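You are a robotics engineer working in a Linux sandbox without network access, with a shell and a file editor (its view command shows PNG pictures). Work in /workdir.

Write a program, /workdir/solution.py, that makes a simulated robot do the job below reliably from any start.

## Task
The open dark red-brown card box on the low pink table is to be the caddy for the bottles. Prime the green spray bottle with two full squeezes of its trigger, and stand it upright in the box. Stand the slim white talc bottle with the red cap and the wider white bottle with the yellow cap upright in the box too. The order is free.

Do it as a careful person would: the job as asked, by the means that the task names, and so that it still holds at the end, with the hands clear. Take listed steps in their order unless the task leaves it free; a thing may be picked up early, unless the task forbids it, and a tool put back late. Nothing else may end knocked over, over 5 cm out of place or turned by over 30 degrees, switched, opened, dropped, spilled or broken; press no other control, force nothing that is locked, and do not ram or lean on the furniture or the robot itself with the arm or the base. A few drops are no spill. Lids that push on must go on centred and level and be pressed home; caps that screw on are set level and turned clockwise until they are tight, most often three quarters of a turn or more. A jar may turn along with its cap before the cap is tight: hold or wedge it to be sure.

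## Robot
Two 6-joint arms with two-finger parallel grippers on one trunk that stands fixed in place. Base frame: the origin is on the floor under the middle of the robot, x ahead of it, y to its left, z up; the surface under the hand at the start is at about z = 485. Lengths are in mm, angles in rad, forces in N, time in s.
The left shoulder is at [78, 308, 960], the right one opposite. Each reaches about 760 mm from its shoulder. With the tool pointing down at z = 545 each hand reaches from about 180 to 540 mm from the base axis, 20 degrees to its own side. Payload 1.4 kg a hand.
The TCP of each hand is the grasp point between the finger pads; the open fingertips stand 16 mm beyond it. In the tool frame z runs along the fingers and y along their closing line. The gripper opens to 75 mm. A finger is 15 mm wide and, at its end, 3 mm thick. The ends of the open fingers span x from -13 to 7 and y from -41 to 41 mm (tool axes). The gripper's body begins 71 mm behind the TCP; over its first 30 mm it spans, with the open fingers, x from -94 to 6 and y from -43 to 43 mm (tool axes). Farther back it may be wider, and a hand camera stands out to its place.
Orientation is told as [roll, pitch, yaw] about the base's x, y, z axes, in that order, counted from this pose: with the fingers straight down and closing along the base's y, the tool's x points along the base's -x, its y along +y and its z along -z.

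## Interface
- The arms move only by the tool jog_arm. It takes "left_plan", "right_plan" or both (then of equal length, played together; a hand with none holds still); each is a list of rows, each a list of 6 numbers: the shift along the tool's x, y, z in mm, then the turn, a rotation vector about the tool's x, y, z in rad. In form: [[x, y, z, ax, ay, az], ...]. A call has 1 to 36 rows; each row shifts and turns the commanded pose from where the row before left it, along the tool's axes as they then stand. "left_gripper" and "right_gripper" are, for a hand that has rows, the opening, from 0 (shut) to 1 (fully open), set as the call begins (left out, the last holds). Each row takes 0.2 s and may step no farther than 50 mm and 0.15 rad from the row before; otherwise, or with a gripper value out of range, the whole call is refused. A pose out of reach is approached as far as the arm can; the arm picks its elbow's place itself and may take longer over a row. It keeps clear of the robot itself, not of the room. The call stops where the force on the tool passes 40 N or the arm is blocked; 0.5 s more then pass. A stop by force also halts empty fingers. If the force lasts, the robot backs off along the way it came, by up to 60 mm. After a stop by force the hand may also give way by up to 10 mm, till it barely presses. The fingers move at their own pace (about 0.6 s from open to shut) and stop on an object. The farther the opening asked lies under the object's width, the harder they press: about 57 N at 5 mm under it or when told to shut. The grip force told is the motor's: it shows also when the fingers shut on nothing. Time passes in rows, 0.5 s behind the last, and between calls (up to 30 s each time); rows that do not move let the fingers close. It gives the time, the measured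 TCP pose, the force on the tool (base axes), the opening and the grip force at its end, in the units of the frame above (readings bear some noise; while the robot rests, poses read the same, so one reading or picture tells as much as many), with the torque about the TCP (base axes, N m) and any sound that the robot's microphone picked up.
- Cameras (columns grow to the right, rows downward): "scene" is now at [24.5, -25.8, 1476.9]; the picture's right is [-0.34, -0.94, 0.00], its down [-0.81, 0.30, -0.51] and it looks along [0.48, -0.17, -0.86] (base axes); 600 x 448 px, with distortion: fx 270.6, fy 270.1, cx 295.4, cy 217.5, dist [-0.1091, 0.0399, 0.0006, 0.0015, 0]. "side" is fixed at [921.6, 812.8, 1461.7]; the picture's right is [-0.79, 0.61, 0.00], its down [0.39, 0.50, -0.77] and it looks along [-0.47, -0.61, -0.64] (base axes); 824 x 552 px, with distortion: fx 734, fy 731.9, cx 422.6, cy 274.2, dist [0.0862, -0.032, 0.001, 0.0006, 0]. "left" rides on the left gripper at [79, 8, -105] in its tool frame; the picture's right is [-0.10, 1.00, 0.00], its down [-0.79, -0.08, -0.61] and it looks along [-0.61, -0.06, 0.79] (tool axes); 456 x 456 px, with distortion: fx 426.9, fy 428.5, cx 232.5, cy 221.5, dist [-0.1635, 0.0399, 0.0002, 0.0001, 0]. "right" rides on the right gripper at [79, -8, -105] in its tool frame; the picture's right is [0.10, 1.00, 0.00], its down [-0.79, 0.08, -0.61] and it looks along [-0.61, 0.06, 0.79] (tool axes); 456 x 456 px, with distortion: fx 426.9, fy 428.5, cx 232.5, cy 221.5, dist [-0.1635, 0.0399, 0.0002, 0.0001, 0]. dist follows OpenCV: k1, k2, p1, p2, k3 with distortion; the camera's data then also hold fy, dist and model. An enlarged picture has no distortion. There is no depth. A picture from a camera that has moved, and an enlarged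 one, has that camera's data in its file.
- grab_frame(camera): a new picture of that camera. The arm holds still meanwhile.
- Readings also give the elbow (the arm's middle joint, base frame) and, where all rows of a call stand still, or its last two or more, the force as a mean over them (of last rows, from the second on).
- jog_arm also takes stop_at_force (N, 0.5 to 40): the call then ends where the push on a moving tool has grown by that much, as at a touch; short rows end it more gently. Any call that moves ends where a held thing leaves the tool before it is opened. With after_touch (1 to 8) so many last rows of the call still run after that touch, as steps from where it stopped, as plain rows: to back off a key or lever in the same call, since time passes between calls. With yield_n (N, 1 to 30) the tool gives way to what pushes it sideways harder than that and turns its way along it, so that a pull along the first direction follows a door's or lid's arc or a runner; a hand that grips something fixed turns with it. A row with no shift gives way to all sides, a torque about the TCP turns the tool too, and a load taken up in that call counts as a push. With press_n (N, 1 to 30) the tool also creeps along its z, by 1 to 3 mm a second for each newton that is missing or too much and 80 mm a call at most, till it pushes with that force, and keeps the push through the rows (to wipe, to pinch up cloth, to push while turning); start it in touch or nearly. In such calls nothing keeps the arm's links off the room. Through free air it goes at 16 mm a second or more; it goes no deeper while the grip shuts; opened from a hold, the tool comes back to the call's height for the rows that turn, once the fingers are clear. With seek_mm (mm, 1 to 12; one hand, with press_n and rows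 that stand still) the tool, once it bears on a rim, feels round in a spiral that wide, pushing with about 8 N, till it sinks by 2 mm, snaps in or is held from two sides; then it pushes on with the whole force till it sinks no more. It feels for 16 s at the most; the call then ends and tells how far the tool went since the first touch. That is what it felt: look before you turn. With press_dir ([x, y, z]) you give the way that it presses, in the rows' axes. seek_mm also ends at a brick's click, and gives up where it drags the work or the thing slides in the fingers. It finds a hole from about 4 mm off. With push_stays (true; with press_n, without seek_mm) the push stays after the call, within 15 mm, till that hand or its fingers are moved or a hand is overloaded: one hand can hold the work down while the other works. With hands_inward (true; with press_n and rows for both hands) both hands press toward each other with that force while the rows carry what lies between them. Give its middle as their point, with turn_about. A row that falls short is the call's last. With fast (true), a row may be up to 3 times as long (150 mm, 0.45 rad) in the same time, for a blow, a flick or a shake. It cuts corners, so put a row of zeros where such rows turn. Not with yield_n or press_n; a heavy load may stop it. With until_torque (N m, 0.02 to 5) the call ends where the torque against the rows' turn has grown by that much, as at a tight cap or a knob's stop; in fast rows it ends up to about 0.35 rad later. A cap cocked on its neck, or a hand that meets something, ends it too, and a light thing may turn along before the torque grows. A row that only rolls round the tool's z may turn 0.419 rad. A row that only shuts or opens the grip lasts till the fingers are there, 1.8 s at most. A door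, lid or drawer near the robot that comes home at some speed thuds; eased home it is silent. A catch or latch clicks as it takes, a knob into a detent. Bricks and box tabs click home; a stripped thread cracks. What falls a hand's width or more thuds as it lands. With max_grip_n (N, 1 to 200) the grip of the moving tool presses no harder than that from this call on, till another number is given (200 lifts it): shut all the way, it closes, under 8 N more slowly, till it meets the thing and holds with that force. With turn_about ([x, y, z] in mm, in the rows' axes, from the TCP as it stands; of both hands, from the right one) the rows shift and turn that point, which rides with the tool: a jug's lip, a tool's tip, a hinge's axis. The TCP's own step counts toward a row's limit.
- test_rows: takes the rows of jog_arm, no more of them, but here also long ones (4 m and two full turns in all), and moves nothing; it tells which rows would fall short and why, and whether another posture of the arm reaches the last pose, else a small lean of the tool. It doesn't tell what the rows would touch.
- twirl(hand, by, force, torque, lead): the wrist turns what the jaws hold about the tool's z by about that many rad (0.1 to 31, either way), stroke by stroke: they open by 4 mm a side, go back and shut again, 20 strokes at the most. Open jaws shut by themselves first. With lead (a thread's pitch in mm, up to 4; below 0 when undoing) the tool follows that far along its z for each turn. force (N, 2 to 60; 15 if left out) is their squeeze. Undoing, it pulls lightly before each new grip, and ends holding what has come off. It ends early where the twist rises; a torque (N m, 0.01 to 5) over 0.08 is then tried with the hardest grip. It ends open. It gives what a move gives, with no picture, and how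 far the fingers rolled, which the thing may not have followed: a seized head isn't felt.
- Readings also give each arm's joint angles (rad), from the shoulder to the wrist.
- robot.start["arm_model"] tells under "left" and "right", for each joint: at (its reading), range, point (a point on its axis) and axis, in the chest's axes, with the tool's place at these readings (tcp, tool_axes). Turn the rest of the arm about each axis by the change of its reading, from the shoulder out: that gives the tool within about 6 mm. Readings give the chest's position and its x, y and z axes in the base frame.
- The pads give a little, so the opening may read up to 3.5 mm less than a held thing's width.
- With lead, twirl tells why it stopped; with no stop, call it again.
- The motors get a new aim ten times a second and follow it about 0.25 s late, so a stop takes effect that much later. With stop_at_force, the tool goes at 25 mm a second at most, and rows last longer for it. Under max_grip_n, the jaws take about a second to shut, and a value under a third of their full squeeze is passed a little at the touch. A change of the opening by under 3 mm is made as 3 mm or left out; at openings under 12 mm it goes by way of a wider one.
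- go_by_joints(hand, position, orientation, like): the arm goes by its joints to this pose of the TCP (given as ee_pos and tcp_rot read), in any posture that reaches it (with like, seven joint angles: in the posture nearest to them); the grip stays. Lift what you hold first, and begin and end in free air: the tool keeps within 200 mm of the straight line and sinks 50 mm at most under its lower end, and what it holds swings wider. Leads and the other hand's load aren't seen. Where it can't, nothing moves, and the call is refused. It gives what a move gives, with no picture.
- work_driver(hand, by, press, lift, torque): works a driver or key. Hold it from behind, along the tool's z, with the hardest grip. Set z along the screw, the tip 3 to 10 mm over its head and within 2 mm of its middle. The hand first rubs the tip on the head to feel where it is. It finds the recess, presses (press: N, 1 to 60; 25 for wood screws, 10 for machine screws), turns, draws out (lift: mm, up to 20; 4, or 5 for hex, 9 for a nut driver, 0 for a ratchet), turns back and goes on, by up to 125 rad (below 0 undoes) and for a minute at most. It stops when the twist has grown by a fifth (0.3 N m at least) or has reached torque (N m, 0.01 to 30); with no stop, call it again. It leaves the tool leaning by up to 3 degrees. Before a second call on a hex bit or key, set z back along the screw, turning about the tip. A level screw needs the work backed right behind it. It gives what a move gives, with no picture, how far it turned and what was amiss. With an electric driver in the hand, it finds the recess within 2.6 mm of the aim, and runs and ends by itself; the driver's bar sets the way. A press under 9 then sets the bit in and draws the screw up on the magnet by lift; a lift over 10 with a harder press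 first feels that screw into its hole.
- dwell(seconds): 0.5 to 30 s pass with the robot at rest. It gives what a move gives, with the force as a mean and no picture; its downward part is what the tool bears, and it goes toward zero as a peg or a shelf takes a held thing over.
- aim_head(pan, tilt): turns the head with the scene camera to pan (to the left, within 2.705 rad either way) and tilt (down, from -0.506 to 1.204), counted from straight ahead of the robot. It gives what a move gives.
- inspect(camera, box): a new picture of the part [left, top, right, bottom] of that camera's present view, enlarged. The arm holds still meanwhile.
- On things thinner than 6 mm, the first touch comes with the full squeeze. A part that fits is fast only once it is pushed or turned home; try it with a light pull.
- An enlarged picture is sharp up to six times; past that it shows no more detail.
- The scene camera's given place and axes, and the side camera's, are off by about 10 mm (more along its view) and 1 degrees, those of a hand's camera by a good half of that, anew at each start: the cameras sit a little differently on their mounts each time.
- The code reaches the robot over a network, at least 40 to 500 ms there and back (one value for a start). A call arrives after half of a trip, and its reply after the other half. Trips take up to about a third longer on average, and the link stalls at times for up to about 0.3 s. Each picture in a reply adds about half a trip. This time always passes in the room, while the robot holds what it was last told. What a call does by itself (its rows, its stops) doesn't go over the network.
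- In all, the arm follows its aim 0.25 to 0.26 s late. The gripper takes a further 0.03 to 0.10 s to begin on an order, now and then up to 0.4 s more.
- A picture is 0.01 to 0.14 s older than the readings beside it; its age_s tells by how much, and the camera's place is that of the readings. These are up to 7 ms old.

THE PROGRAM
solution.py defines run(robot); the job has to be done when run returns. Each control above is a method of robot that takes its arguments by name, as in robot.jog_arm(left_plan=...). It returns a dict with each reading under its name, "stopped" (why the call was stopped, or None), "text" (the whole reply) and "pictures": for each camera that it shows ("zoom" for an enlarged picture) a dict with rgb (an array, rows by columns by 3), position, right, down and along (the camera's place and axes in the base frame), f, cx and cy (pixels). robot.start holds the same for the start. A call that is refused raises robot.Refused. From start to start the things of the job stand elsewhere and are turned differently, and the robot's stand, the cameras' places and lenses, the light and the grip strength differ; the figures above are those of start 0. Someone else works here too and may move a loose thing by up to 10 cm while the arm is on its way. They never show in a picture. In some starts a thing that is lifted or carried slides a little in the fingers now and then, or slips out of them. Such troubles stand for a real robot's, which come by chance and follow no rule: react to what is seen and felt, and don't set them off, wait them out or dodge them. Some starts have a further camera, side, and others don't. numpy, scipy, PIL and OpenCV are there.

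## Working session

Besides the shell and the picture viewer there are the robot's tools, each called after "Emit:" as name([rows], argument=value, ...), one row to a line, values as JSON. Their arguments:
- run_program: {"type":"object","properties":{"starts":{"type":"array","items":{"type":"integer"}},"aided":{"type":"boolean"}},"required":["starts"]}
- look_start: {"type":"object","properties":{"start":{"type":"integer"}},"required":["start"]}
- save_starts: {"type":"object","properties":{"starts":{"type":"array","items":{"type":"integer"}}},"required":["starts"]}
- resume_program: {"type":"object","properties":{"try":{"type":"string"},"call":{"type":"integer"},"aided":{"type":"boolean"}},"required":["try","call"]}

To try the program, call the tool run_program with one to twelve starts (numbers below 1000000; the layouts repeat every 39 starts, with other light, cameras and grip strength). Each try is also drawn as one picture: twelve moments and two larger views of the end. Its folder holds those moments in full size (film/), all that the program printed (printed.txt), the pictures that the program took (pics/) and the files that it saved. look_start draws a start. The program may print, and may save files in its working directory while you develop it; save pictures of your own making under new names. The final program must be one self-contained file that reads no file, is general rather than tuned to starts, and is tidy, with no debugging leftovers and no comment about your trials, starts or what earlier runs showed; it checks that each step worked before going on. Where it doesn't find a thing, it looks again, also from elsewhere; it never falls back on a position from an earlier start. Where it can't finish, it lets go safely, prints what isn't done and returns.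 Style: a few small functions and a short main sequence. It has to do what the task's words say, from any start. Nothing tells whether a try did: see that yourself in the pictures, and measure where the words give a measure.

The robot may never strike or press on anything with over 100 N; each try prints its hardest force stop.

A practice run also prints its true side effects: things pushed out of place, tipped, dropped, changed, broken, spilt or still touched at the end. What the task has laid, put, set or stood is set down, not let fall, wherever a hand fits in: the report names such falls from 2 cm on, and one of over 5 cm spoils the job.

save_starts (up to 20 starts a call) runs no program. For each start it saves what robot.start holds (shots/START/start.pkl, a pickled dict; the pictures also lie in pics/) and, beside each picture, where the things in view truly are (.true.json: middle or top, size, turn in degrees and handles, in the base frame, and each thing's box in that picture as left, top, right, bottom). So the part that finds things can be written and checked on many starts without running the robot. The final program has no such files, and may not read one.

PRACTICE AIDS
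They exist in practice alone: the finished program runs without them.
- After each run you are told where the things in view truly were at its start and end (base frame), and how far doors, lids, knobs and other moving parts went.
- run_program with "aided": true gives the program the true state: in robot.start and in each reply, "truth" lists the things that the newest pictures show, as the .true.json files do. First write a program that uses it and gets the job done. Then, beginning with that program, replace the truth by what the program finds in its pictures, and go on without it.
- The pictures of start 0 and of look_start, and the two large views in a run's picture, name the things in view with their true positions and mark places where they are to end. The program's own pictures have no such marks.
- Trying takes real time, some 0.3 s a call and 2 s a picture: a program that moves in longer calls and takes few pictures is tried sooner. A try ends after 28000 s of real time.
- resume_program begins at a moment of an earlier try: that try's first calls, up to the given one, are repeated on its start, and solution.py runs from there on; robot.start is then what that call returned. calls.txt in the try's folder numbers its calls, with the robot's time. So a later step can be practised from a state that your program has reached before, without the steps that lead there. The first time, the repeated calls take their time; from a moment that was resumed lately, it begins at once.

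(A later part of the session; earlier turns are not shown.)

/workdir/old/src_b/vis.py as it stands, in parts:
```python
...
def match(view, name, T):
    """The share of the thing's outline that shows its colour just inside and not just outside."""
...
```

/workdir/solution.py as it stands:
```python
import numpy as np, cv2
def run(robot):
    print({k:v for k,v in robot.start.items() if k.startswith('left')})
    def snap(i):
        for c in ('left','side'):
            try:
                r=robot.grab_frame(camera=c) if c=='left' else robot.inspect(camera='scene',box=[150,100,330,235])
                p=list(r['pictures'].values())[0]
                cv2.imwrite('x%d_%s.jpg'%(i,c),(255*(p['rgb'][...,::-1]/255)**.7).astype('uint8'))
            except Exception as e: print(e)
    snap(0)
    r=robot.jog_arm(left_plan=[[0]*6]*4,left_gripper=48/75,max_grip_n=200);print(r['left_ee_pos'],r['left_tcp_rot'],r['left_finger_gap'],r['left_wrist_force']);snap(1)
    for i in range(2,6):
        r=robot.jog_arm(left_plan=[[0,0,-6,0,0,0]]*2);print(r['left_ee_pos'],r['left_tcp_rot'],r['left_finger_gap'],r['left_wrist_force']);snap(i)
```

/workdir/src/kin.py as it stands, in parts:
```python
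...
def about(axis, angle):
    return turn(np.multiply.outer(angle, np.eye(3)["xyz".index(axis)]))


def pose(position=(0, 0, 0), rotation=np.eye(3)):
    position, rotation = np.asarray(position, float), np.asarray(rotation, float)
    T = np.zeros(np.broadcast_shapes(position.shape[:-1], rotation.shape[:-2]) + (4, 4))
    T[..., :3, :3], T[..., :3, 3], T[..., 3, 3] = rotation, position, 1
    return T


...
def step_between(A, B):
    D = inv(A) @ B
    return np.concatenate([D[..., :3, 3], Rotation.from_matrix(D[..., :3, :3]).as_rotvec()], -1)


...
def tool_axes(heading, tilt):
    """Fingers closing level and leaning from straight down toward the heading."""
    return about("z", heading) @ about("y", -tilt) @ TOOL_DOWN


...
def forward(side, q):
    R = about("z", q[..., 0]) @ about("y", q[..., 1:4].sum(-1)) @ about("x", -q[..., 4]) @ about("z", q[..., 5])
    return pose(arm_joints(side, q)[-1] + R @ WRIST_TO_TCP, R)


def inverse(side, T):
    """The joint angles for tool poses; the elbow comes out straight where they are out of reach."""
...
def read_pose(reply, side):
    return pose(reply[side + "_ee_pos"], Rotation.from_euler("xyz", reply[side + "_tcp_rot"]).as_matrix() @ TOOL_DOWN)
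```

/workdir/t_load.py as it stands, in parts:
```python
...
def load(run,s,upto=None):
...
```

View /workdir/pics/z.png

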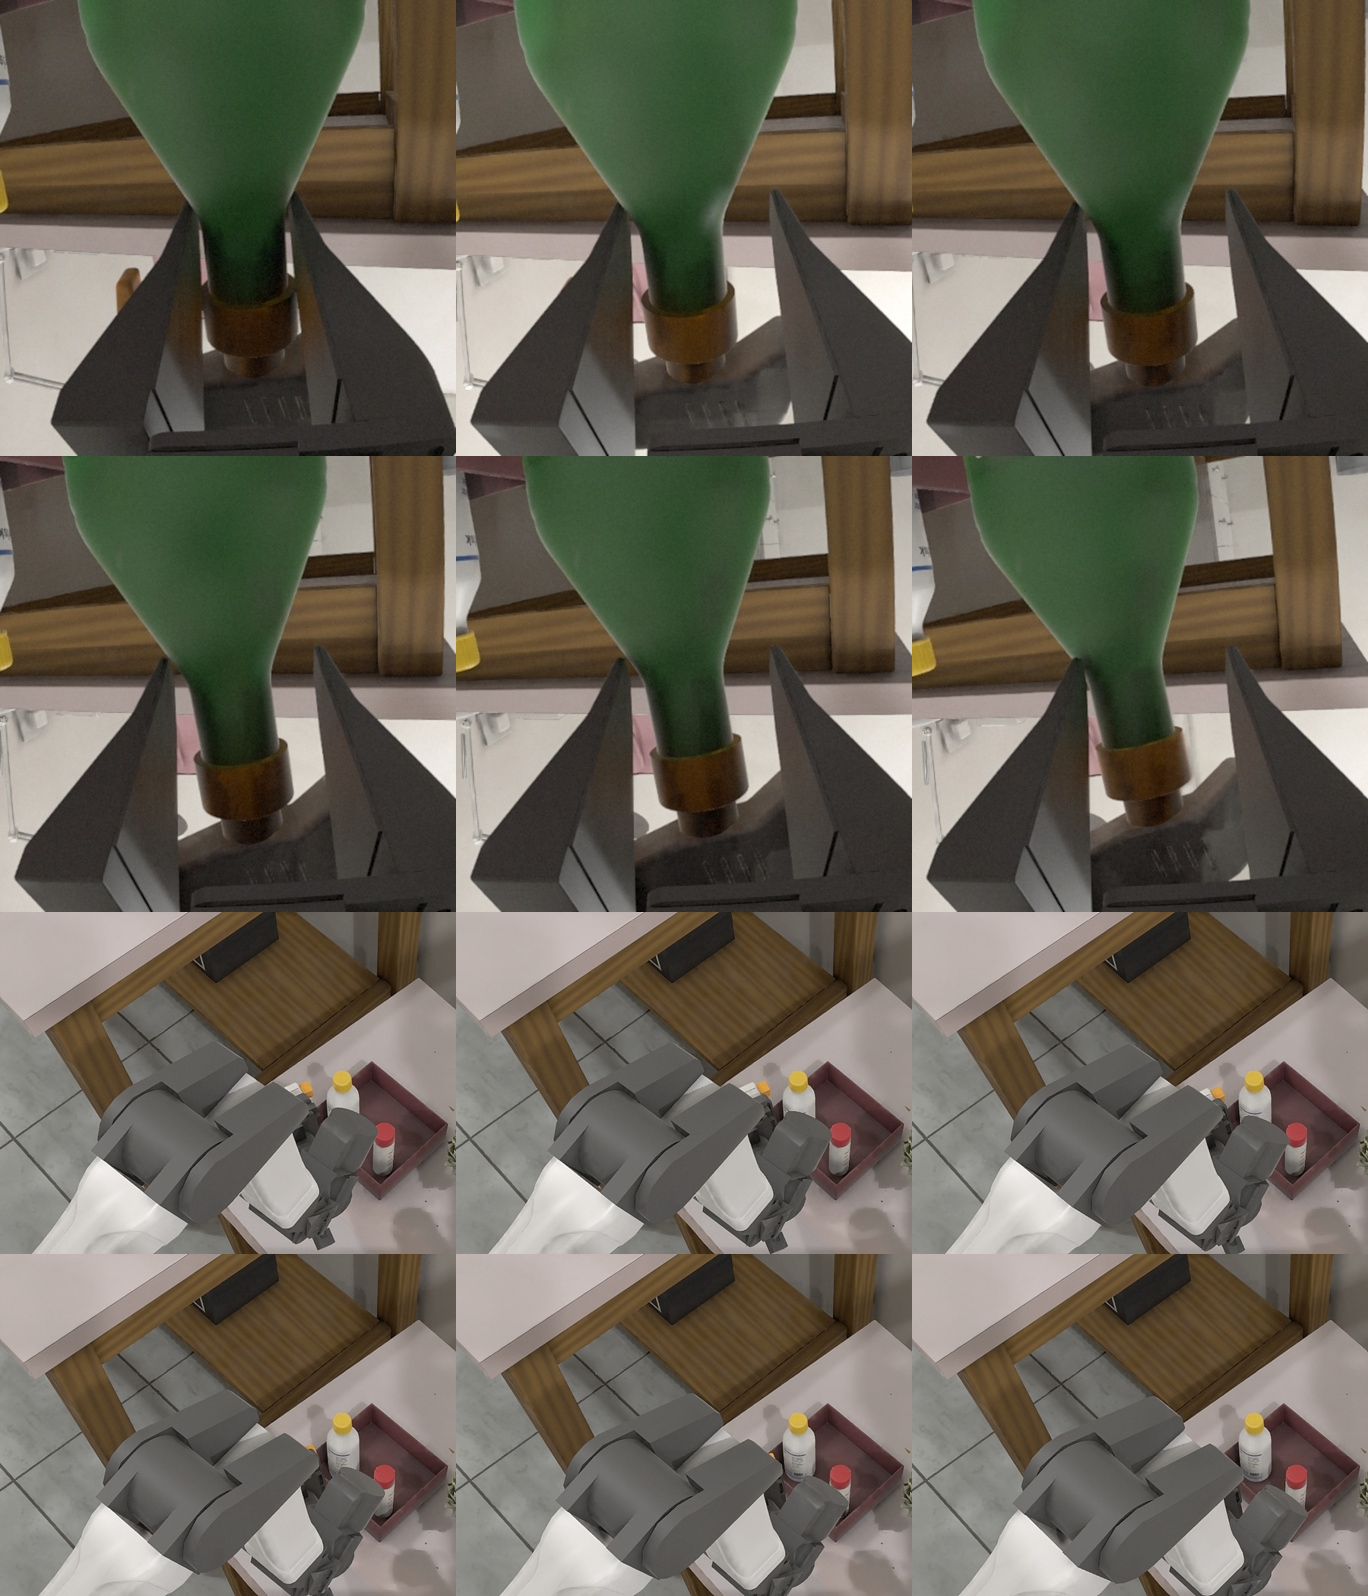

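```bash
cd /workdir && cat > exp3.py <<'E'
import numpy as np, cv2
def run(robot):
    def snap(i):
        r=robot.grab_frame(camera='left');p=r['pictures']['left']
        cv2.imwrite('x%d.jpg'%i,(255*(p['rgb'][...,::-1]/255)**.6).astype('uint8'))
        t={t['name']:t for t in r['truth']}
        print('   ',[(np.round(t[n]['centre'],1).tolist(),t[n]['yaw']) for n in('water spray bottle','water spray bottle trigger') if n in t])
    snap(0)
    for i,(rows,gap) in enumerate(PLAN):
        r=robot.jog_arm(left_plan=rows,left_gripper=gap/75,max_grip_n=200);print(r['left_ee_pos'],r['left_tcp_rot'],r['left_finger_gap'],r['left_wrist_force'],r['left_gripper_force']);snap(i+1)
Z=[[0]*6]*3
E
cp exp3.py solution.py; echo "PLAN=[(Z,38)]+[([[0,0,-6,0,0,0]]*2,38)]*4" >> solution.py
```

```text
(no output)
```

Emit:
resume_program(try="023_start127", call=223, aided=true)

```text
start 127: the program crashed; ended at 381 s after 1 calls; force stops 0; side effects: spray is still touched; picture: runs/025_start127/film.png
truly, at the start (base frame, mm): water spray bottle trigger middle [629.0, 131.0, 665.0], turned to -0.0 degrees (shut 0.0, open 20.0); water spray bottle middle [621.0, 161.0, 597.0], turned 105.0 degrees; gift case top [600.0, -23.0, 489.0], turned -44.0 degrees; talc bottle middle [450.0, -44.0, 538.0], turned 118.0 degrees; micellar water bottle middle [433.0, 110.0, 551.0], turned -178.0 degrees; flask cap middle [287.0, -149.0, 703.0], turned 45.0 degrees; white silk posy middle [475.0, -196.0, 597.0], turned 45.0 degrees; talc bottle cap middle [450.0, -44.0, 585.0], turned 118.0 degrees; lid middle [433.0, 110.0, 612.0], turned -178.0 degrees; vacuum flask middle [287.0, -149.0, 596.0], turned 45.0 degrees; small vase middle [479.0, -200.0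, 533.0], turned 45.0 degrees; bubble tissue box middle [321.0, -369.0, 533.0], turned 42.0 degrees; keepsake box middle [600.0, -23.0, 510.0], turned -44.0 degrees
truly, at the end (base frame, mm): water spray bottle trigger middle [538.0, 80.0, 666.0], turned to -0.0 degrees (shut 0.0, open 20.0); water spray bottle middle [524.0, 106.0, 598.0], turned 118.0 degrees; gift case top [600.0, -23.0, 489.0], turned -44.0 degrees; talc bottle middle [544.0, -34.0, 542.0], turned 105.0 degrees; micellar water bottle middle [615.0, 27.0, 555.0], turned 179.0 degrees; lid middle [615.0, 27.0, 616.0], turned 179.0 degrees; talc bottle cap middle [544.0, -34.0, 589.0], turned 105.0 degrees; keepsake box middle [600.0, -23.0, 510.0], turned -44.0 degrees; white silk posy middle [475.0, -196.0, 597.0], turned 45.0 degrees; small vase middle [479.0, -200.0, 533.0], turned 45.0 degrees; vacuum flask middle [287.0, -149.0, 596.0], turned 45.0 degrees; flask cap middle [287.0, -149.0, 703.0], turned 45.0 degrees; bubble tissue box middle [321.0, -369.0, 533.0], turned 42.0 degrees
truly, parts that move: water spray bottle trigger turns from 0 (shut) to 20 (open) degrees: -0 at the start, -0 to -0 on the way, -0 at the end
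Traceback (most recent call last):
  File "solution.py", line 8, in run
    snap(0)
    ~~~~^^^
  File "solution.py", line 7, in snap
    print('   ',[(np.round(t[n]['centre'],1).tolist(),t[n]['yaw']) for n in('water spray bottle','water spray bottle trigger') if n in t])
                                                      ~~~~^^^^^^^
KeyError: 'yaw'
```

```bash
cd /workdir && sed -i "s/t\[n\]\['yaw'\]/t[n].get('yaw')/" exp3.py && cp exp3.py solution.py; echo "PLAN=[(Z,38)]+[([[0,0,-6,0,0,0]]*2,38)]*4" >> solution.py
```

```text
(no output)
```

Emit:
resume_program(try="023_start127", call=223, aided=true)

```text
start 127: the program ran to its end; ended at 387 s after 11 calls; force stops 0; side effects: spray is still touched; picture: runs/026_start127/film.png
truly, at the start (base frame, mm): water spray bottle trigger middle [629.0, 131.0, 665.0], turned to -0.0 degrees (shut 0.0, open 20.0); water spray bottle middle [621.0, 161.0, 597.0], turned 105.0 degrees; gift case top [600.0, -23.0, 489.0], turned -44.0 degrees; talc bottle middle [450.0, -44.0, 538.0], turned 118.0 degrees; micellar water bottle middle [433.0, 110.0, 551.0], turned -178.0 degrees; flask cap middle [287.0, -149.0, 703.0], turned 45.0 degrees; white silk posy middle [475.0, -196.0, 597.0], turned 45.0 degrees; talc bottle cap middle [450.0, -44.0, 585.0], turned 118.0 degrees; lid middle [433.0, 110.0, 612.0], turned -178.0 degrees; vacuum flask middle [287.0, -149.0, 596.0], turned 45.0 degrees; small vase middle [479.0, -200.0, 533.0], turned 45.0 degrees; bubble tissue box middle [321.0, -369.0, 533.0], turned 42.0 degrees; keepsake box middle [600.0, -23.0, 510.0], turned -44.0 degrees
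truly, at the end (base frame, mm): water spray bottle trigger middle [491.0, 73.0, 669.0], turned to -0.0 degrees (shut 0.0, open 20.0); water spray bottle middle [495.0, 102.0, 600.0], turned 112.0 degrees; gift case top [600.0, -23.0, 489.0], turned -44.0 degrees; talc bottle middle [544.0, -34.0, 542.0], turned 105.0 degrees; micellar water bottle middle [615.0, 27.0, 555.0], turned 179.0 degrees; talc bottle cap middle [544.0, -34.0, 589.0], turned 105.0 degrees; lid middle [615.0, 27.0, 616.0], turned 179.0 degrees; keepsake box middle [600.0, -23.0, 510.0], turned -44.0 degrees; white silk posy middle [475.0, -196.0, 597.0], turned 45.0 degrees; vacuum flask middle [287.0, -149.0, 596.0], turned 45.0 degrees; flask cap middle [287.0, -149.0, 703.0], turned 45.0 degrees; small vase middle [479.0, -200.0, 533.0], turned 45.0 degrees; bubble tissue box middle [321.0, -369.0, 533.0], turned 42.0 degrees
truly, parts that move: water spray bottle trigger turns from 0 (shut) to 20 (open) degrees: -0 at the start, -0 to -0 on the way, -0 at the end
    [([524.0, 106.0, 598.0], 118.0), ([538.0, 80.0, 666.0], None)]
[504.4, 106.1, 630.3] [0.016, -1.216, 0.478] 38.5 [1.9, -4.2, 0.8] 1.0
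    [([524.0, 107.0, 598.0], 118.0), ([538.0, 80.0, 666.0], None)]
[496.8, 102.2, 631.6] [-0.022, -1.213, 0.518] 38.5 [3.9, -0.3, -3.8] 1.2
    [([518.0, 106.0, 599.0], 116.0), ([528.0, 79.0, 667.0], None)]
[482.3, 98.5, 632.5] [0.028, -1.206, 0.469] 38.5 [3.2, -1.3, -3.1] 0.2
    [([507.0, 105.0, 600.0], 112.0)]
[470.0, 94.8, 632.6] [0.084, -1.194, 0.415] 38.4 [2.9, -1.0, -2.6] 0.0
    [([499.0, 104.0, 600.0], 112.0)]
[455.6, 93.7, 632.3] [0.152, -1.178, 0.349] 38.4 [4.5, -1.4, -6.6] 0.5
    [([495.0, 102.0, 600.0], 112.0), ([491.0, 73.0, 669.0], None)]
```

```bash
cd /workdir && cp exp3.py solution.py; echo "PLAN=[(Z,48),([[3,0,0,0,0,0]]*2,48)]+[([[2.3,0,-5.6,0,0,0]]*2,48)]*3" >> solution.py
```

```text
(no output)
```

Emit:
resume_program(try="023_start127", call=223, aided=true)

```text
start 127: the program ran to its end; ended at 387 s after 11 calls; force stops 0; side effects: none; picture: runs/027_start127/film.png
truly, at the start (base frame, mm): water spray bottle trigger middle [629.0, 131.0, 665.0], turned to -0.0 degrees (shut 0.0, open 20.0); water spray bottle middle [621.0, 161.0, 597.0], turned 105.0 degrees; gift case top [600.0, -23.0, 489.0], turned -44.0 degrees; talc bottle middle [450.0, -44.0, 538.0], turned 118.0 degrees; micellar water bottle middle [433.0, 110.0, 551.0], turned -178.0 degrees; flask cap middle [287.0, -149.0, 703.0], turned 45.0 degrees; white silk posy middle [475.0, -196.0, 597.0], turned 45.0 degrees; talc bottle cap middle [450.0, -44.0, 585.0], turned 118.0 degrees; lid middle [433.0, 110.0, 612.0], turned -178.0 degrees; vacuum flask middle [287.0, -149.0, 596.0], turned 45.0 degrees; small vase middle [479.0, -200.0, 533.0], turned 45.0 degrees; bubble tissue box middle [321.0, -369.0, 533.0], turned 42.0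 degrees; keepsake box middle [600.0, -23.0, 510.0], turned -44.0 degrees
truly, at the end (base frame, mm): water spray bottle middle [518.0, 102.0, 598.0], turned 117.0 degrees; gift case top [600.0, -23.0, 489.0], turned -44.0 degrees; talc bottle middle [544.0, -34.0, 542.0], turned 105.0 degrees; micellar water bottle middle [615.0, 27.0, 555.0], turned 179.0 degrees; talc bottle cap middle [544.0, -34.0, 589.0], turned 105.0 degrees; lid middle [615.0, 27.0, 616.0], turned 179.0 degrees; keepsake box middle [600.0, -23.0, 510.0], turned -44.0 degrees; white silk posy middle [475.0, -196.0, 597.0], turned 45.0 degrees; vacuum flask middle [287.0, -149.0, 596.0], turned 45.0 degrees; small vase middle [479.0, -200.0, 533.0], turned 45.0 degrees; flask cap middle [287.0, -149.0, 703.0], turned 45.0 degrees; bubble tissue box middle [321.0, -369.0, 533.0], turned 42.0 degrees
truly, parts that move: water spray bottle trigger turns from 0 (shut) to 20 (open) degrees: -0 at the start, -0 to -0 on the way, -0 at the end
    [([524.0, 106.0, 598.0], 118.0), ([538.0, 80.0, 666.0], None)]
[502.6, 108.0, 628.6] [0.049, -1.211, 0.448] 48.5 [1.6, -4.1, 0.8] 0.9
    [([525.0, 106.0, 597.0], 118.0), ([539.0, 79.0, 665.0], None)]
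[502.3, 107.4, 627.5] [0.03, -1.213, 0.466] 48.4 [-0.7, 0.6, 4.4] 0.9
    [([525.0, 106.0, 597.0], 118.0)]
[493.5, 100.8, 626.1] [-0.016, -1.217, 0.513] 48.5 [2.3, -0.7, 0.1] 0.2
    [([519.0, 104.0, 598.0], 118.0)]
[482.1, 95.1, 622.8] [0.014, -1.213, 0.487] 48.4 [2.4, -1.0, 0.4] 0.1
    [([512.0, 103.0, 599.0], 117.0)]
[460.7, 99.6, 612.6] [0.173, -1.18, 0.331] 48.2 [2.0, 0.6, -1.3] 0.1
    [([519.0, 102.0, 598.0], 117.0)]
```

```bash
cd /workdir && cp exp3.py solution.py; echo "PLAN=[(Z,44),([[0,0,0,0,-.07,0]]*3,44)]+[([[0,0,-6,0,0,0]]*2,44)]*3" >> solution.py; python - <<'E'
exec(open('src/kin.py').read())
T=tool_axes(0,np.radians(67))@about('y',-.21);print(np.degrees(np.arctan2(-T[2,0],-T[2,2])))
E
```

```text
79.03211369774729
```

Emit:
resume_program(try="023_start127", call=223, aided=true)

```text
start 127: the program ran to its end; ended at 388 s after 11 calls; force stops 0; side effects: spray is still touched; picture: runs/028_start127/film.png
truly, at the start (base frame, mm): water spray bottle trigger middle [629.0, 131.0, 665.0], turned to -0.0 degrees (shut 0.0, open 20.0); water spray bottle middle [621.0, 161.0, 597.0], turned 105.0 degrees; gift case top [600.0, -23.0, 489.0], turned -44.0 degrees; talc bottle middle [450.0, -44.0, 538.0], turned 118.0 degrees; micellar water bottle middle [433.0, 110.0, 551.0], turned -178.0 degrees; flask cap middle [287.0, -149.0, 703.0], turned 45.0 degrees; white silk posy middle [475.0, -196.0, 597.0], turned 45.0 degrees; talc bottle cap middle [450.0, -44.0, 585.0], turned 118.0 degrees; lid middle [433.0, 110.0, 612.0], turned -178.0 degrees; vacuum flask middle [287.0, -149.0, 596.0], turned 45.0 degrees; small vase middle [479.0, -200.0, 533.0], turned 45.0 degrees; bubble tissue box middle [321.0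, -369.0, 533.0], turned 42.0 degrees; keepsake box middle [600.0, -23.0, 510.0], turned -44.0 degrees
truly, at the end (base frame, mm): water spray bottle middle [496.0, 98.0, 600.0], turned 115.0 degrees; gift case top [600.0, -23.0, 489.0], turned -44.0 degrees; talc bottle middle [544.0, -34.0, 542.0], turned 105.0 degrees; micellar water bottle middle [615.0, 27.0, 555.0], turned 179.0 degrees; talc bottle cap middle [544.0, -34.0, 589.0], turned 105.0 degrees; lid middle [615.0, 27.0, 616.0], turned 179.0 degrees; keepsake box middle [600.0, -23.0, 510.0], turned -44.0 degrees; white silk posy middle [475.0, -196.0, 597.0], turned 45.0 degrees; vacuum flask middle [287.0, -149.0, 596.0], turned 45.0 degrees; small vase middle [479.0, -200.0, 533.0], turned 45.0 degrees; flask cap middle [287.0, -149.0, 703.0], turned 45.0 degrees; bubble tissue box middle [321.0, -369.0, 533.0], turned 42.0 degrees
truly, parts that move: water spray bottle trigger turns from 0 (shut) to 20 (open) degrees: -0 at the start, -0 to -0 on the way, -0 at the end
    [([524.0, 106.0, 598.0], 118.0), ([538.0, 80.0, 666.0], None)]
[503.5, 107.3, 629.6] [0.035, -1.215, 0.462] 44.5 [1.8, -4.2, 0.8] 0.9
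    [([524.0, 106.0, 597.0], 118.0), ([538.0, 79.0, 665.0], None)]
[500.8, 108.4, 627.8] [0.142, -1.396, 0.339] 44.5 [-0.6, 0.3, 4.1] 1.1
    [([524.0, 106.0, 598.0], 118.0), ([539.0, 79.0, 666.0], None)]
[490.2, 104.4, 628.0] [0.129, -1.405, 0.359] 44.4 [2.1, -1.9, 0.2] 0.9
    [([516.0, 106.0, 599.0], 118.0)]
[479.3, 97.8, 627.5] [0.11, -1.405, 0.375] 44.4 [2.2, -1.2, -2.5] 0.6
    [([507.0, 101.0, 600.0], 117.0)]
[467.1, 93.6, 627.7] [0.139, -1.4, 0.344] 44.5 [4.5, 0.5, -4.7] 0.1
    [([496.0, 98.0, 600.0], 115.0)]
```

```bash
cd /workdir && cat src/kin.py > solution.py && cat >> solution.py <<'E'
def run(robot):
    T=pose([480,-70,735],tool_axes(np.radians(68),np.radians(35)))
    A=read_pose(robot.start,'right')
    q=np.linspace(inverse('right',A),inverse('right',T),30);P=forward('right',q)
    r=robot.jog_arm(right_plan=step_between(P[:-1],P[1:]).tolist());print(r['right_ee_pos'],r['stopped'])
    def snap(i):
        p=robot.grab_frame(camera='right')['pictures']['right']
        cv2.imwrite('w%d.jpg'%i,(255*(p['rgb'][...,::-1]/255)**.6).astype('uint8'))
        v=np.array([p['right'],p['down'],p['along']])@(np.array([520,92,655])-p['position'])
        u=v[:2]/v[2]*p['f']+[p['cx'],p['cy']]
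        p=robot.inspect(camera='right',box=np.r_[u-100,u+100].clip(0,456).astype(int).tolist())['pictures']['zoom']
        cv2.imwrite('x%d.jpg'%i,(255*(p['rgb'][...,::-1]/255)**.6).astype('uint8'))
    snap(0)
    robot.jog_arm(left_plan=[[0]*6]*3,left_gripper=48/75);snap(1)
    robot.jog_arm(left_plan=[[0,0,-8,0,0,0]]*3);snap(2)
E
```

```text
(no output)
```

Emit:
resume_program(try="023_start127", call=223, aided=true)

```text
start 127: the program ran to its end; ended at 391 s after 9 calls; force stops 0; side effects: spray is still touched; picture: runs/029_start127/film.png
truly, at the start (base frame, mm): water spray bottle trigger middle [629.0, 131.0, 665.0], turned to -0.0 degrees (shut 0.0, open 20.0); water spray bottle middle [621.0, 161.0, 597.0], turned 105.0 degrees; gift case top [600.0, -23.0, 489.0], turned -44.0 degrees; talc bottle middle [450.0, -44.0, 538.0], turned 118.0 degrees; micellar water bottle middle [433.0, 110.0, 551.0], turned -178.0 degrees; flask cap middle [287.0, -149.0, 703.0], turned 45.0 degrees; white silk posy middle [475.0, -196.0, 597.0], turned 45.0 degrees; talc bottle cap middle [450.0, -44.0, 585.0], turned 118.0 degrees; lid middle [433.0, 110.0, 612.0], turned -178.0 degrees; vacuum flask middle [287.0, -149.0, 596.0], turned 45.0 degrees; small vase middle [479.0, -200.0, 533.0], turned 45.0 degrees; bubble tissue box middle [321.0, -369.0, 533.0], turned 42.0 degrees; keepsake box middle [600.0, -23.0, 510.0], turned -44.0 degrees
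truly, at the end (base frame, mm): water spray bottle trigger middle [511.0, 73.0, 668.0], turned to -0.0 degrees (shut 0.0, open 20.0); water spray bottle middle [508.0, 102.0, 599.0], turned 113.0 degrees; gift case top [600.0, -23.0, 489.0], turned -44.0 degrees; talc bottle middle [544.0, -34.0, 542.0], turned 105.0 degrees; micellar water bottle middle [615.0, 27.0, 555.0], turned 179.0 degrees; white silk posy middle [475.0, -196.0, 597.0], turned 45.0 degrees; lid middle [615.0, 27.0, 616.0], turned 179.0 degrees; talc bottle cap middle [544.0, -34.0, 589.0], turned 105.0 degrees; flask cap middle [287.0, -149.0, 703.0], turned 45.0 degrees; keepsake box middle [600.0, -23.0, 510.0], turned -44.0 degrees; small vase middle [479.0, -200.0, 533.0], turned 45.0 degrees; vacuum flask middle [287.0, -149.0, 596.0], turned 45.0 degrees; bubble tissue box middle [321.0, -369.0, 533.0], turned 42.0 degrees
truly, parts that move: water spray bottle trigger turns from 0 (shut) to 20 (open) degrees: -0 at the start, -0 to -0 on the way, -0 at the end
[484.1, -71.2, 739.8] None
```

```bash
cd /workdir && python - <<'E'
from PIL import Image
o=Image.new('RGB',(1400,1400))
for i,n in enumerate(['w0','x0','x1','x2']):
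    o.paste(Image.open(f'runs/029_start127/{n}.jpg').resize((700,700),Image.LANCZOS),(700*(i%2),700*(i//2)))
o.save('pics/z.png')
E
```

```text
(no output)
```

View /workdir/pics/z.png

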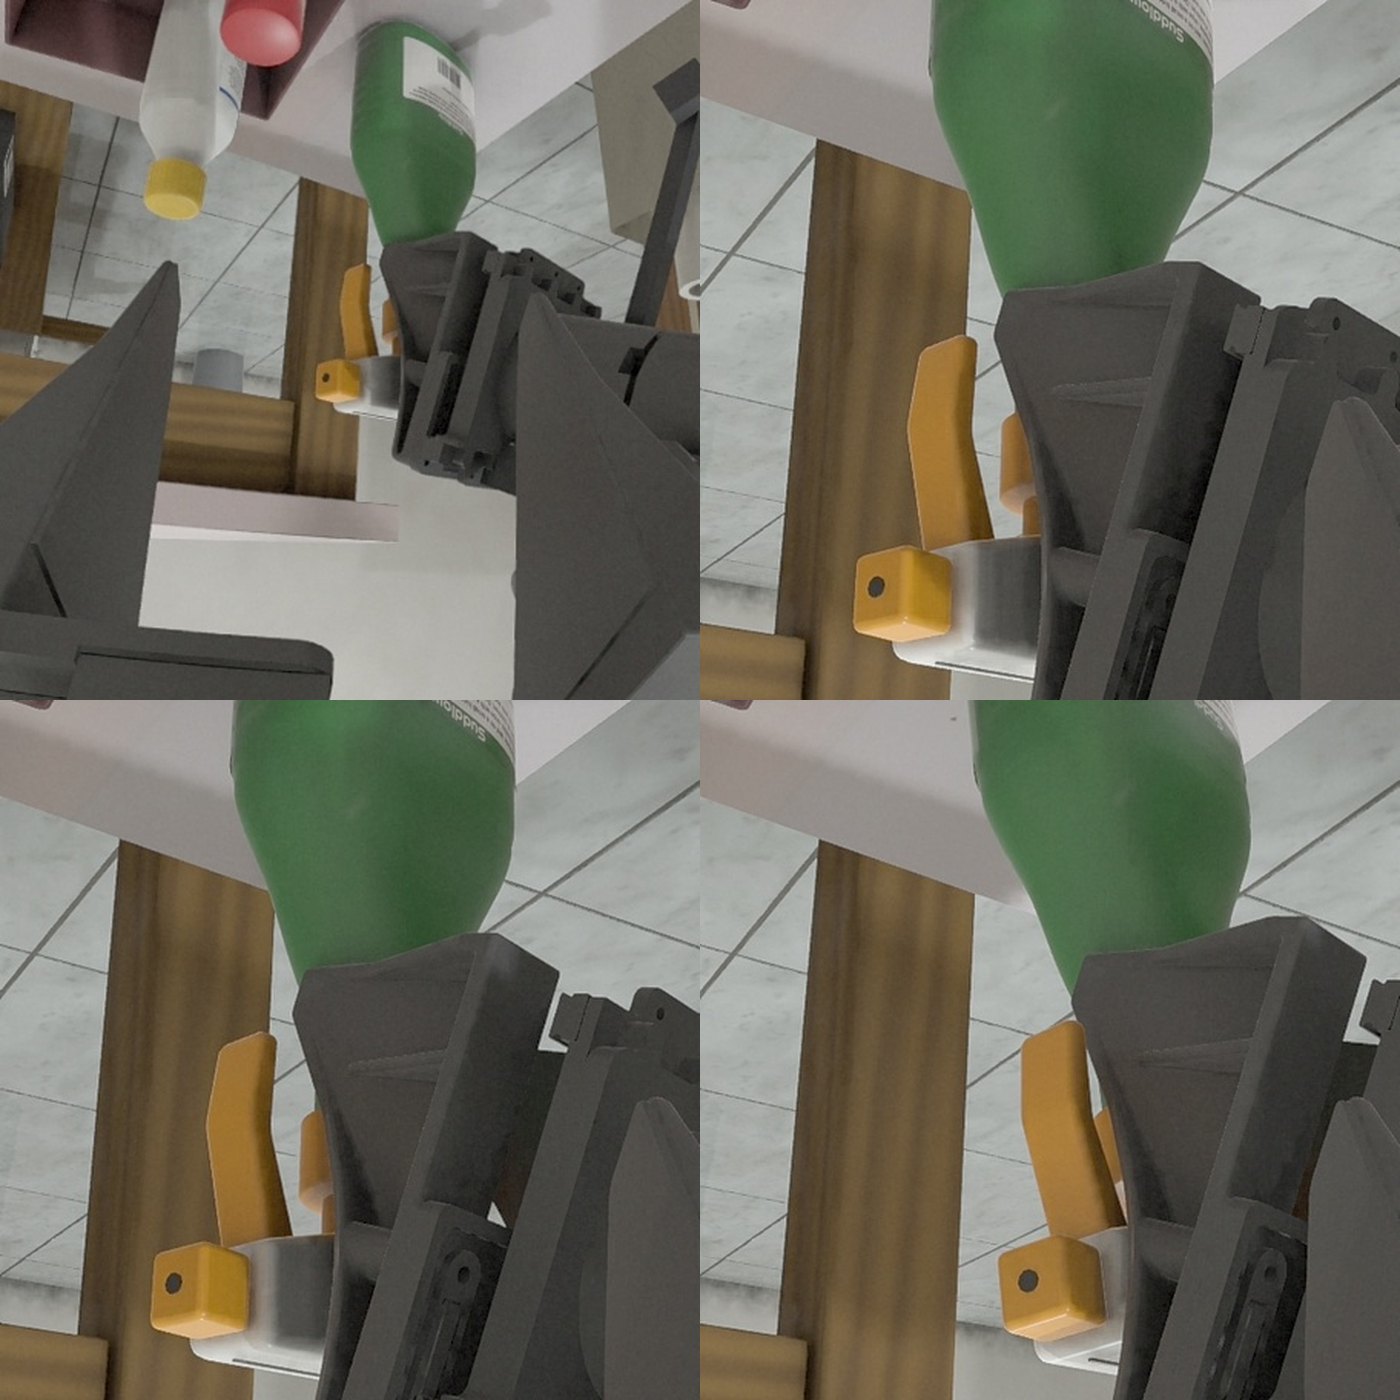

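```bash
cd /workdir && python - <<'E'
exec(open('src/kin.py').read())
np.set_printoptions(suppress=True,precision=3)
A=read_pose({'left_ee_pos': [506.3, 104.2, 632.1], 'left_tcp_rot': [0.003, -1.218, 0.492]},'left')
print(inverse('left',A))
for p,r in (([502.6, 108.0, 628.6],[0.049, -1.211, 0.448]),([495.2, 105.0, 629.5],[0.011, -1.211, 0.489]),([481.3, 99.8, 630.7],[0.051, -1.201, 0.448]),([468.8, 95.0, 631.1],[0.096, -1.189, 0.401]),([454.6, 95.5, 631.5],[0.169, -1.177, 0.333])):
    B=read_pose({'left_ee_pos':p,'left_tcp_rot':r},'left');print(inverse('left',B),step_between(A,B))
C=forward('left',np.array([-0.68, 1.34, 1.66, -0.63, 1.05, -0.71]));print(step_between(A,C))
E
grep -E "^(20[89]|21[0-9]|22[0-9]) " runs/023_start127/lead.txt | cut -c1-130
```

```text
[-0.683  1.343  1.693 -0.699  1.049 -0.694]
[-0.681  1.345  1.703 -0.697  1.047 -0.69 ] [ 3.791  5.098 -0.151 -0.005  0.007  0.016]
[-0.698  1.334  1.725 -0.686  1.059 -0.73 ] [ 5.69   5.972 -7.91  -0.005  0.007  0.001]
[-0.729  1.311  1.753 -0.633  1.074 -0.776] [  9.645   7.998 -22.121  -0.007   0.017   0.016]
[-0.757  1.293  1.771 -0.574  1.085 -0.821] [ 13.86    9.71  -34.72   -0.008   0.027   0.034]
[-0.781  1.274  1.798 -0.515  1.1   -0.862] [ 17.728  16.894 -46.36   -0.018   0.036   0.061]
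[-1.234 -2.648  2.086 -0.014  0.012  0.012]
208 l 14 q [-0.68, 0.63, 1.87, -0.13, 1.04, -0.69] lead [-8, -69, -38, -47, 71, -19] miss [1.8 0.  1.8]
209 l 40 q [-0.69, 1.03, 1.85, -0.52, 1.07, -0.71] lead [-4, -35, -60, -41, 55, -15] miss [-11.9  -0.5  -4.9]
210 l 14 q [-0.69, 1.07, 1.82, -0.5, 1.06, -0.71] lead [1, -39, -58, -48, 48, -7] miss [ 0.  -1.6 -0.3]
211 l 14 q [-0.68, 1.1, 1.81, -0.54, 1.04, -0.7] lead [-2, -38, -59, -41, 54, -12] miss [-2.  -1.8  1.2]
212 l 14 q [-0.68, 1.13, 1.8, -0.54, 1.05, -0.71] lead [-5, -40, -63, -47, 65, -19] miss [ 3.   2.  -0.9]
213 l 14 q [-0.68, 1.17, 1.78, -0.58, 1.05, -0.7] lead [-4, -38, -70, -35, 68, -20] miss [-0.2  0.6  0.1]
214 l 14 q [-0.68, 1.2, 1.76, -0.58, 1.05, -0.71] lead [-5, -37, -71, -40, 69, -20] miss [ 0.2 -0.1 -0.6]
215 l 14 q [-0.68, 1.24, 1.74, -0.6, 1.05, -0.7] lead [-3, -39, -70, -35, 69, -17] miss [ 0.5 -0.   0.3]
216 l 14 q [-0.68, 1.27, 1.71, -0.61, 1.05, -0.7] lead [-3, -41, -68, -33, 66, -19] miss [ 0.3 -0.2  0.1]
217 l 14 q [-0.68, 1.29, 1.71, -0.62, 1.05, -0.7] lead [-2, -45, -69, -25, 63, -20] miss [0.7 0.6 0.5]
218 l 14 q [-0.68, 1.29, 1.7, -0.61, 1.05, -0.71] lead [-3, -35, -77, -27, 60, -13] miss [-2.2  0.2 -1.1]
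219 l 14 q [-0.68, 1.31, 1.69, -0.61, 1.05, -0.7] lead [-2, -30, -78, -36, 60, -5] miss [-1.3 -0.4 -0.8]
220 l 14 q [-0.68, 1.32, 1.68, -0.63, 1.05, -0.69] lead [-2, -35, -78, -27, 58, -16] miss [0.9 1.1 0.8]
221 l 14 q [-0.68, 1.33, 1.67, -0.63, 1.05, -0.71] lead [-3, -29, -78, -18, 55, -21] miss [-3.1 -2.1 -0.3]
222 l 14 q [-0.68, 1.34, 1.66, -0.63, 1.05, -0.71] lead [-3, -24, -72, -18, 51, -14] miss [-4.2 -3.7 -0.1]
226 l 14 q [-0.91, 1.17, 1.84, -0.19, 1.16, -1.13] lead [-3, -10, 4, 4, 5, -4] miss [11.8 16.9 -0.9]
227 l 14 q [-0.91, 1.16, 1.82, -0.25, 1.18, -1.11] lead [-1, -10, -4, -4, 5, 4] miss [-0.5 -0.6 -0.6]
```

```bash
cd /workdir && cat > t_blk.py <<'E'
exec(open('src/kin.py').read())
import glob,re
np.set_printoptions(suppress=True,precision=2,linewidth=200)
rows=[]
for d in sorted(glob.glob('runs/0[12]*')):
    try: L=open(d+'/lead.txt').read().split('\n');G=open(d+'/log.txt').read()
    except: continue
    st=[int(x) for x in re.findall(r'^ *(\d+) +\d+ STOPPED',G,re.M)];cut=[int(x) for x in re.findall(r'^ *(\d+) +\d+ TEXT.*out of reach',G,re.M)]
    bl=[int(x) for x in re.findall(r'^ *(\d+) +\d+ STOPPED.*blocked',G,re.M)]
    prev=None
    for l in L:
        m=re.match(r'(\d+) (.) (\d+) q (\[.*?\]) lead (\[.*?\]) miss \[(.*)\]',l)
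        if not m: continue
        n=int(m[1]);q=np.array(eval(m[4]));ld=np.array(eval(m[5]))/1000
        s=step_between(forward('left',q),forward('left',q+ld));r=(norm(s[:3]),norm(s[3:]),d[5:],n,m[3],q,ld*1000,m[6])
        if st and n>st[0]:
            if bl and bl[0]==st[0]: print('BLOCKED at',bl[0],re.search(r'STOPPED (stopped in row \d+)',G)[1],'before:',prev)
            break
        rows.append(r);prev=r
for k in(0,1):
    print()
    for r in sorted(rows,key=lambda r:-r[k])[:8]: print('%.0f %.3f'%r[:2],*r[2:])
E
python t_blk.py
```

```text
BLOCKED at 242 stopped in row 1 before: (np.float64(76.08684548485996), np.float64(0.18498223105840467), '016_start10', 241, '21', array([-0.47,  0.99,  1.39, -0.4 , -0.29,  0.18]), array([ -4., -60., -36., -86., -19.,   5.]), '6.9 1.7 2.9')
BLOCKED at 181 stopped in row 9 before: (np.float64(69.66559970927209), np.float64(0.16045343731480735), '016_start17', 180, '14', array([ 0.52,  1.44,  1.16, -0.48,  0.21, -0.03]), array([  4., -53., -30., -78.,   6.,   4.]), '67.3  8.1 -7.7')
BLOCKED at 146 stopped in row 2 before: (np.float64(75.91371091552402), np.float64(0.20211815581286635), '016_start31', 145, '14', array([-0.39,  1.17,  1.69, -0.87,  0.25, -0.14]), array([   3.,  -58.,  -25., -119.,    4.,    0.]), ' 9.6  1.  -3.3')
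BLOCKED at 302 stopped in row 8 before: (np.float64(64.24668091200603), np.float64(0.15255027335626972), '016_start37', 301, '14', array([ 0.83,  1.22,  1.4 , -0.55, -0.24,  0.14]), array([ -2., -60., -13., -79.,  -2.,   2.]), '61.8 -6.9 -7.4')
BLOCKED at 193 stopped in row 6 before: (np.float64(70.38138630600932), np.float64(0.1860109614494536), '019_start10', 192, '14', array([-0.65,  0.99,  1.51, -0.64,  0.26, -0.  ]), array([  -1.,  -46.,  -33., -107.,    3.,    0.]), '14.   1.3  1. ')
BLOCKED at 379 stopped in row 4 before: (np.float64(76.58180140048326), np.float64(0.20826883273533567), '019_start28', 378, '14', array([-0.04,  1.52,  1.36, -0.76, -0.17, -1.52]), array([   0.,  -46.,  -31., -126.,  -52.,  -72.]), '-0.8 11.  -0.3')
BLOCKED at 197 stopped in row 4 before: (np.float64(52.470287444249514), np.float64(0.15309971346503248), '023_start127', 196, '40', array([-0.65,  0.96,  1.43, -0.38,  0.25, -0.04]), array([ -9., -16., -39., -98.,  13.,   0.]), '17.2  4.1 -0.7')

87 0.201 023_start109 158 14 [ 0.54  1.42  0.81 -0.24  0.47 -0.16] [  3. -68. -36. -96.   9.  -2.] 6.3 0.7 0. 
85 0.206 016_start28 203 14 [-0.47  1.07  1.23 -0.31  0.21 -0.13] [  -4.  -74.  -20. -112.   14.    3.] 4.9 0.  0.5
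82 0.194 019_start28 250 14 [-0.43  1.19  0.72  0.27 -0.2   0.09] [ -1. -74. -25. -94. -15.   1.] 20.6 -1.   4.4
81 0.190 023_start109 157 14 [ 0.54  1.42  0.82 -0.25  0.47 -0.16] [  2. -62. -35. -91.  11.  -3.]  9.5  1.  -0.2
80 0.193 016_start28 202 21 [-0.46  1.09  1.23 -0.33  0.2  -0.12] [  -1.  -68.  -20. -105.   10.    1.] 9.9 0.8 3.8
80 0.195 019_start28 377 14 [-0.04  1.54  1.36 -0.75 -0.15 -1.49] [  -1.  -63.  -23. -105.  -34.  -70.] -4.4 25.3  0.1
77 0.208 019_start28 378 14 [-0.04  1.52  1.36 -0.76 -0.17 -1.52] [   0.  -46.  -31. -126.  -52.  -72.] -0.8 11.  -0.3
76 0.185 016_start10 241 21 [-0.47  0.99  1.39 -0.4  -0.29  0.18] [ -4. -60. -36. -86. -19.   5.] 6.9 1.7 2.9

77 0.208 019_start28 378 14 [-0.04  1.52  1.36 -0.76 -0.17 -1.52] [   0.  -46.  -31. -126.  -52.  -72.] -0.8 11.  -0.3
85 0.206 016_start28 203 14 [-0.47  1.07  1.23 -0.31  0.21 -0.13] [  -4.  -74.  -20. -112.   14.    3.] 4.9 0.  0.5
76 0.202 016_start31 145 14 [-0.39  1.17  1.69 -0.87  0.25 -0.14] [   3.  -58.  -25. -119.    4.    0.]  9.6  1.  -3.3
87 0.201 023_start109 158 14 [ 0.54  1.42  0.81 -0.24  0.47 -0.16] [  3. -68. -36. -96.   9.  -2.] 6.3 0.7 0. 
72 0.197 016_start10 235 14 [-0.34  1.14  1.76 -0.9   0.43 -0.15] [  -4.  -50.  -35. -113.   17.    3.] -0.  -0.5 -0.8
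80 0.195 019_start28 377 14 [-0.04  1.54  1.36 -0.75 -0.15 -1.49] [  -1.  -63.  -23. -105.  -34.  -70.] -4.4 25.3  0.1
82 0.194 019_start28 250 14 [-0.43  1.19  0.72  0.27 -0.2   0.09] [ -1. -74. -25. -94. -15.   1.] 20.6 -1.   4.4
80 0.193 016_start28 202 21 [-0.46  1.09  1.23 -0.33  0.2  -0.12] [  -1.  -68.  -20. -105.   10.    1.] 9.9 0.8 3.8
```

```bash
cd /workdir && sed -n '176,182p' runs/023_start127/calls.txt; cat src/kin.py > solution.py && cat >> solution.py <<'E'
import pickle
def run(robot):
    A=read_pose(robot.start,'left');log=[]
    q0=inverse('left',A);aim=[A]
    def go(q,n=8):
        P=forward('left',np.linspace(inverse('left',aim[0]),q,n+1));aim[0]=P[-1]
        r=robot.jog_arm(left_plan=step_between(P[:-1],P[1:]).tolist())
        if r['stopped'] or 'out of' in r['text']: print(r['text']);return True
        log.append((q,{k:v for k,v in r.items() if k.startswith('left')}))
    rng=np.random.default_rng(0)
    mid=np.array([-.45,.45,2.0,-.3,.3,-.1])
    go(q0+[0,-.2,0,0,0,0]);go(q0+[0,-.5,0,0,0,0],10);go(mid,14)
    for i in range(30):
        if go(mid+rng.uniform(-1,1,6)*[.25,.15,.25,.35,.7,.4],24): break
    pickle.dump(log,open('d.pkl','wb'))
E
```

```text
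176 311.9 s jog_arm
177 312.6 s jog_arm
178 312.7 s grab_frame
179 315.0 s jog_arm
180 315.1 s grab_frame
181 316.9 s jog_arm
182 319.5 s jog_arm
```

Emit:
resume_program(try="023_start127", call=179)

```text
start 127: the program ran to its end; ended at 485 s after 33 calls; force stops 0; side effects: spray tipped; spray is still touched; picture: runs/030_start127/film.png
truly, at the start (base frame, mm): water spray bottle trigger middle [629.0, 131.0, 665.0], turned to -0.0 degrees (shut 0.0, open 20.0); water spray bottle middle [621.0, 161.0, 597.0], turned 105.0 degrees; gift case top [600.0, -23.0, 489.0], turned -44.0 degrees; talc bottle middle [450.0, -44.0, 538.0], turned 118.0 degrees; micellar water bottle middle [433.0, 110.0, 551.0], turned -178.0 degrees; flask cap middle [287.0, -149.0, 703.0], turned 45.0 degrees; white silk posy middle [475.0, -196.0, 597.0], turned 45.0 degrees; talc bottle cap middle [450.0, -44.0, 585.0], turned 118.0 degrees; lid middle [433.0, 110.0, 612.0], turned -178.0 degrees; vacuum flask middle [287.0, -149.0, 596.0], turned 45.0 degrees; small vase middle [479.0, -200.0, 533.0], turned 45.0 degrees; bubble tissue box middle [321.0, -369.0, 533.0], turned 42.0 degrees; keepsake box middle [600.0, -23.0, 510.0], turned -44.0 degrees
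truly, at the end (base frame, mm): water spray bottle trigger middle [487.0, 284.0, 801.0], turned to -0.0 degrees (shut 0.0, open 20.0); water spray bottle middle [440.0, 337.0, 780.0], turned 97.0 degrees; gift case top [600.0, -23.0, 489.0], turned -44.0 degrees; talc bottle middle [544.0, -34.0, 542.0], turned 105.0 degrees; micellar water bottle middle [615.0, 27.0, 555.0], turned 179.0 degrees; flask cap middle [287.0, -149.0, 703.0], turned 45.0 degrees; white silk posy middle [475.0, -196.0, 597.0], turned 45.0 degrees; lid middle [615.0, 27.0, 616.0], turned 179.0 degrees; bubble tissue box middle [321.0, -369.0, 533.0], turned 42.0 degrees; talc bottle cap middle [544.0, -34.0, 589.0], turned 105.0 degrees; vacuum flask middle [287.0, -149.0, 596.0], turned 45.0 degrees
truly, parts that move: water spray bottle trigger turns from 0 (shut) to 20 (open) degrees: -0 at the start, -0 to 20 on the way, -0 at the end
```

```bash
cd /workdir && python - <<'E'
exec(open('src/kin.py').read())
import pickle
np.set_printoptions(suppress=True,precision=3,linewidth=200)
log=pickle.load(open('runs/030_start127/d.pkl','rb'))
L=[];Tq=[];Lev=[]
for c,r in log:
    q=inverse('left',read_pose(r,'left'));T=forward('left',q)
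    J=step_between(T,forward('left',q+1e-4*np.eye(6)))/1e-4
    W=np.r_[np.array(r['left_wrist_force'])@T[:3,:3]/1000,np.array(r['left_wrist_torque'])@T[:3,:3]]
    L.append(c-q);Tq.append(J@W);Lev.append((forward('left',q+1e-4*np.eye(6))-T)[:,2,3]/1e-4)
L,Tq,Lev=map(np.array,(L,Tq,Lev))
for j in range(6):
    A=np.c_[Tq[:,j],np.ones(len(L))];k,*_=np.linalg.lstsq(A,L[:,j],rcond=None)
    A2=np.c_[Lev[:,j]/1000,np.ones(len(L))];k2,*_=np.linalg.lstsq(A2,L[:,j],rcond=None)
    print(j,'compliance',k,'res',np.std(L[:,j]-A@k).round(4),'| spread',L[:,j].std().round(4),'mean',L[:,j].mean().round(3),'tq mean',Tq[:,j].mean().round(2),'| lever fit',k2,np.std(L[:,j]-A2@k2).round(4))
print(np.c_[L*1000,Tq][:12])
E
```

```text
0 compliance [-0.004 -0.006] res 0.0042 | spread 0.0046 mean -0.005 tq mean -0.22 | lever fit [-1.046e+09 -5.403e-03] 0.0045
1 compliance [-0.01 -0.01] res 0.0102 | spread 0.0163 mean -0.037 tq mean 2.59 | lever fit [0.127 0.021] 0.014
2 compliance [-0.006 -0.014] res 0.006 | spread 0.0106 mean -0.023 tq mean 1.5 | lever fit [0.1  0.01] 0.0085
3 compliance [-0.024 -0.043] res 0.0289 | spread 0.0349 mean -0.057 tq mean 0.59 | lever fit [0.745 0.045] 0.009
4 compliance [-0.038  0.011] res 0.0195 | spread 0.0245 mean 0.021 tq mean -0.28 | lever fit [ 0.727 -0.001] 0.006
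5 compliance [-0.059 -0.003] res 0.009 | spread 0.0126 mean 0.003 tq mean -0.1 | lever fit [ 1.072 -0.003] 0.0056
[[  -5.225  -65.47   -19.445  -84.123   16.92    -5.979   -1.174    4.567    2.344    1.408   -0.57    -0.167]
 [  -7.175  -68.263  -18.793 -112.135   13.293   -5.179   -0.387    5.006    1.9      1.473   -0.511   -0.129]
 [  -6.798  -47.142  -16.377  -61.177    3.83     8.814   -0.004    4.092    1.66     0.446   -0.31    -0.14 ]
 [  -2.353  -55.89   -44.199 -101.808   24.573   15.087   -0.231    4.884    3.754    1.702   -0.293   -0.226]
 [ -12.366  -18.939  -22.035   -5.583   43.221   -6.944    0.007    1.448    0.886    0.179   -0.305   -0.118]
 [   0.662  -56.641  -13.623  -75.228   38.882   11.075   -0.813    3.005    0.872    0.378   -1.118   -0.301]
 [ -11.969  -31.168  -40.084  -98.841   13.461    5.217    0.276    3.159    1.956    0.968   -0.15    -0.117]
 [  -5.674  -34.419   -4.557    1.977   52.033   11.549   -0.5      1.802   -0.554   -0.963   -0.946   -0.317]
 [   0.579  -26.903  -42.637  -69.343   11.501   -7.297   -0.214    3.062    4.703    2.376    0.068    0.116]
 [ -16.762  -21.002   -7.259  -43.578   29.683   -1.226   -0.054    0.048   -0.428   -0.218   -0.058   -0.057]
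 [  -0.429  -47.365  -34.168  -29.828   -8.299   -3.411   -0.548    2.661    1.292    0.173   -0.078   -0.057]
 [ -12.102  -17.967  -12.705  -62.138   54.019   -9.054    0.085    1.52     0.822    0.407   -0.308    0.017]]
```

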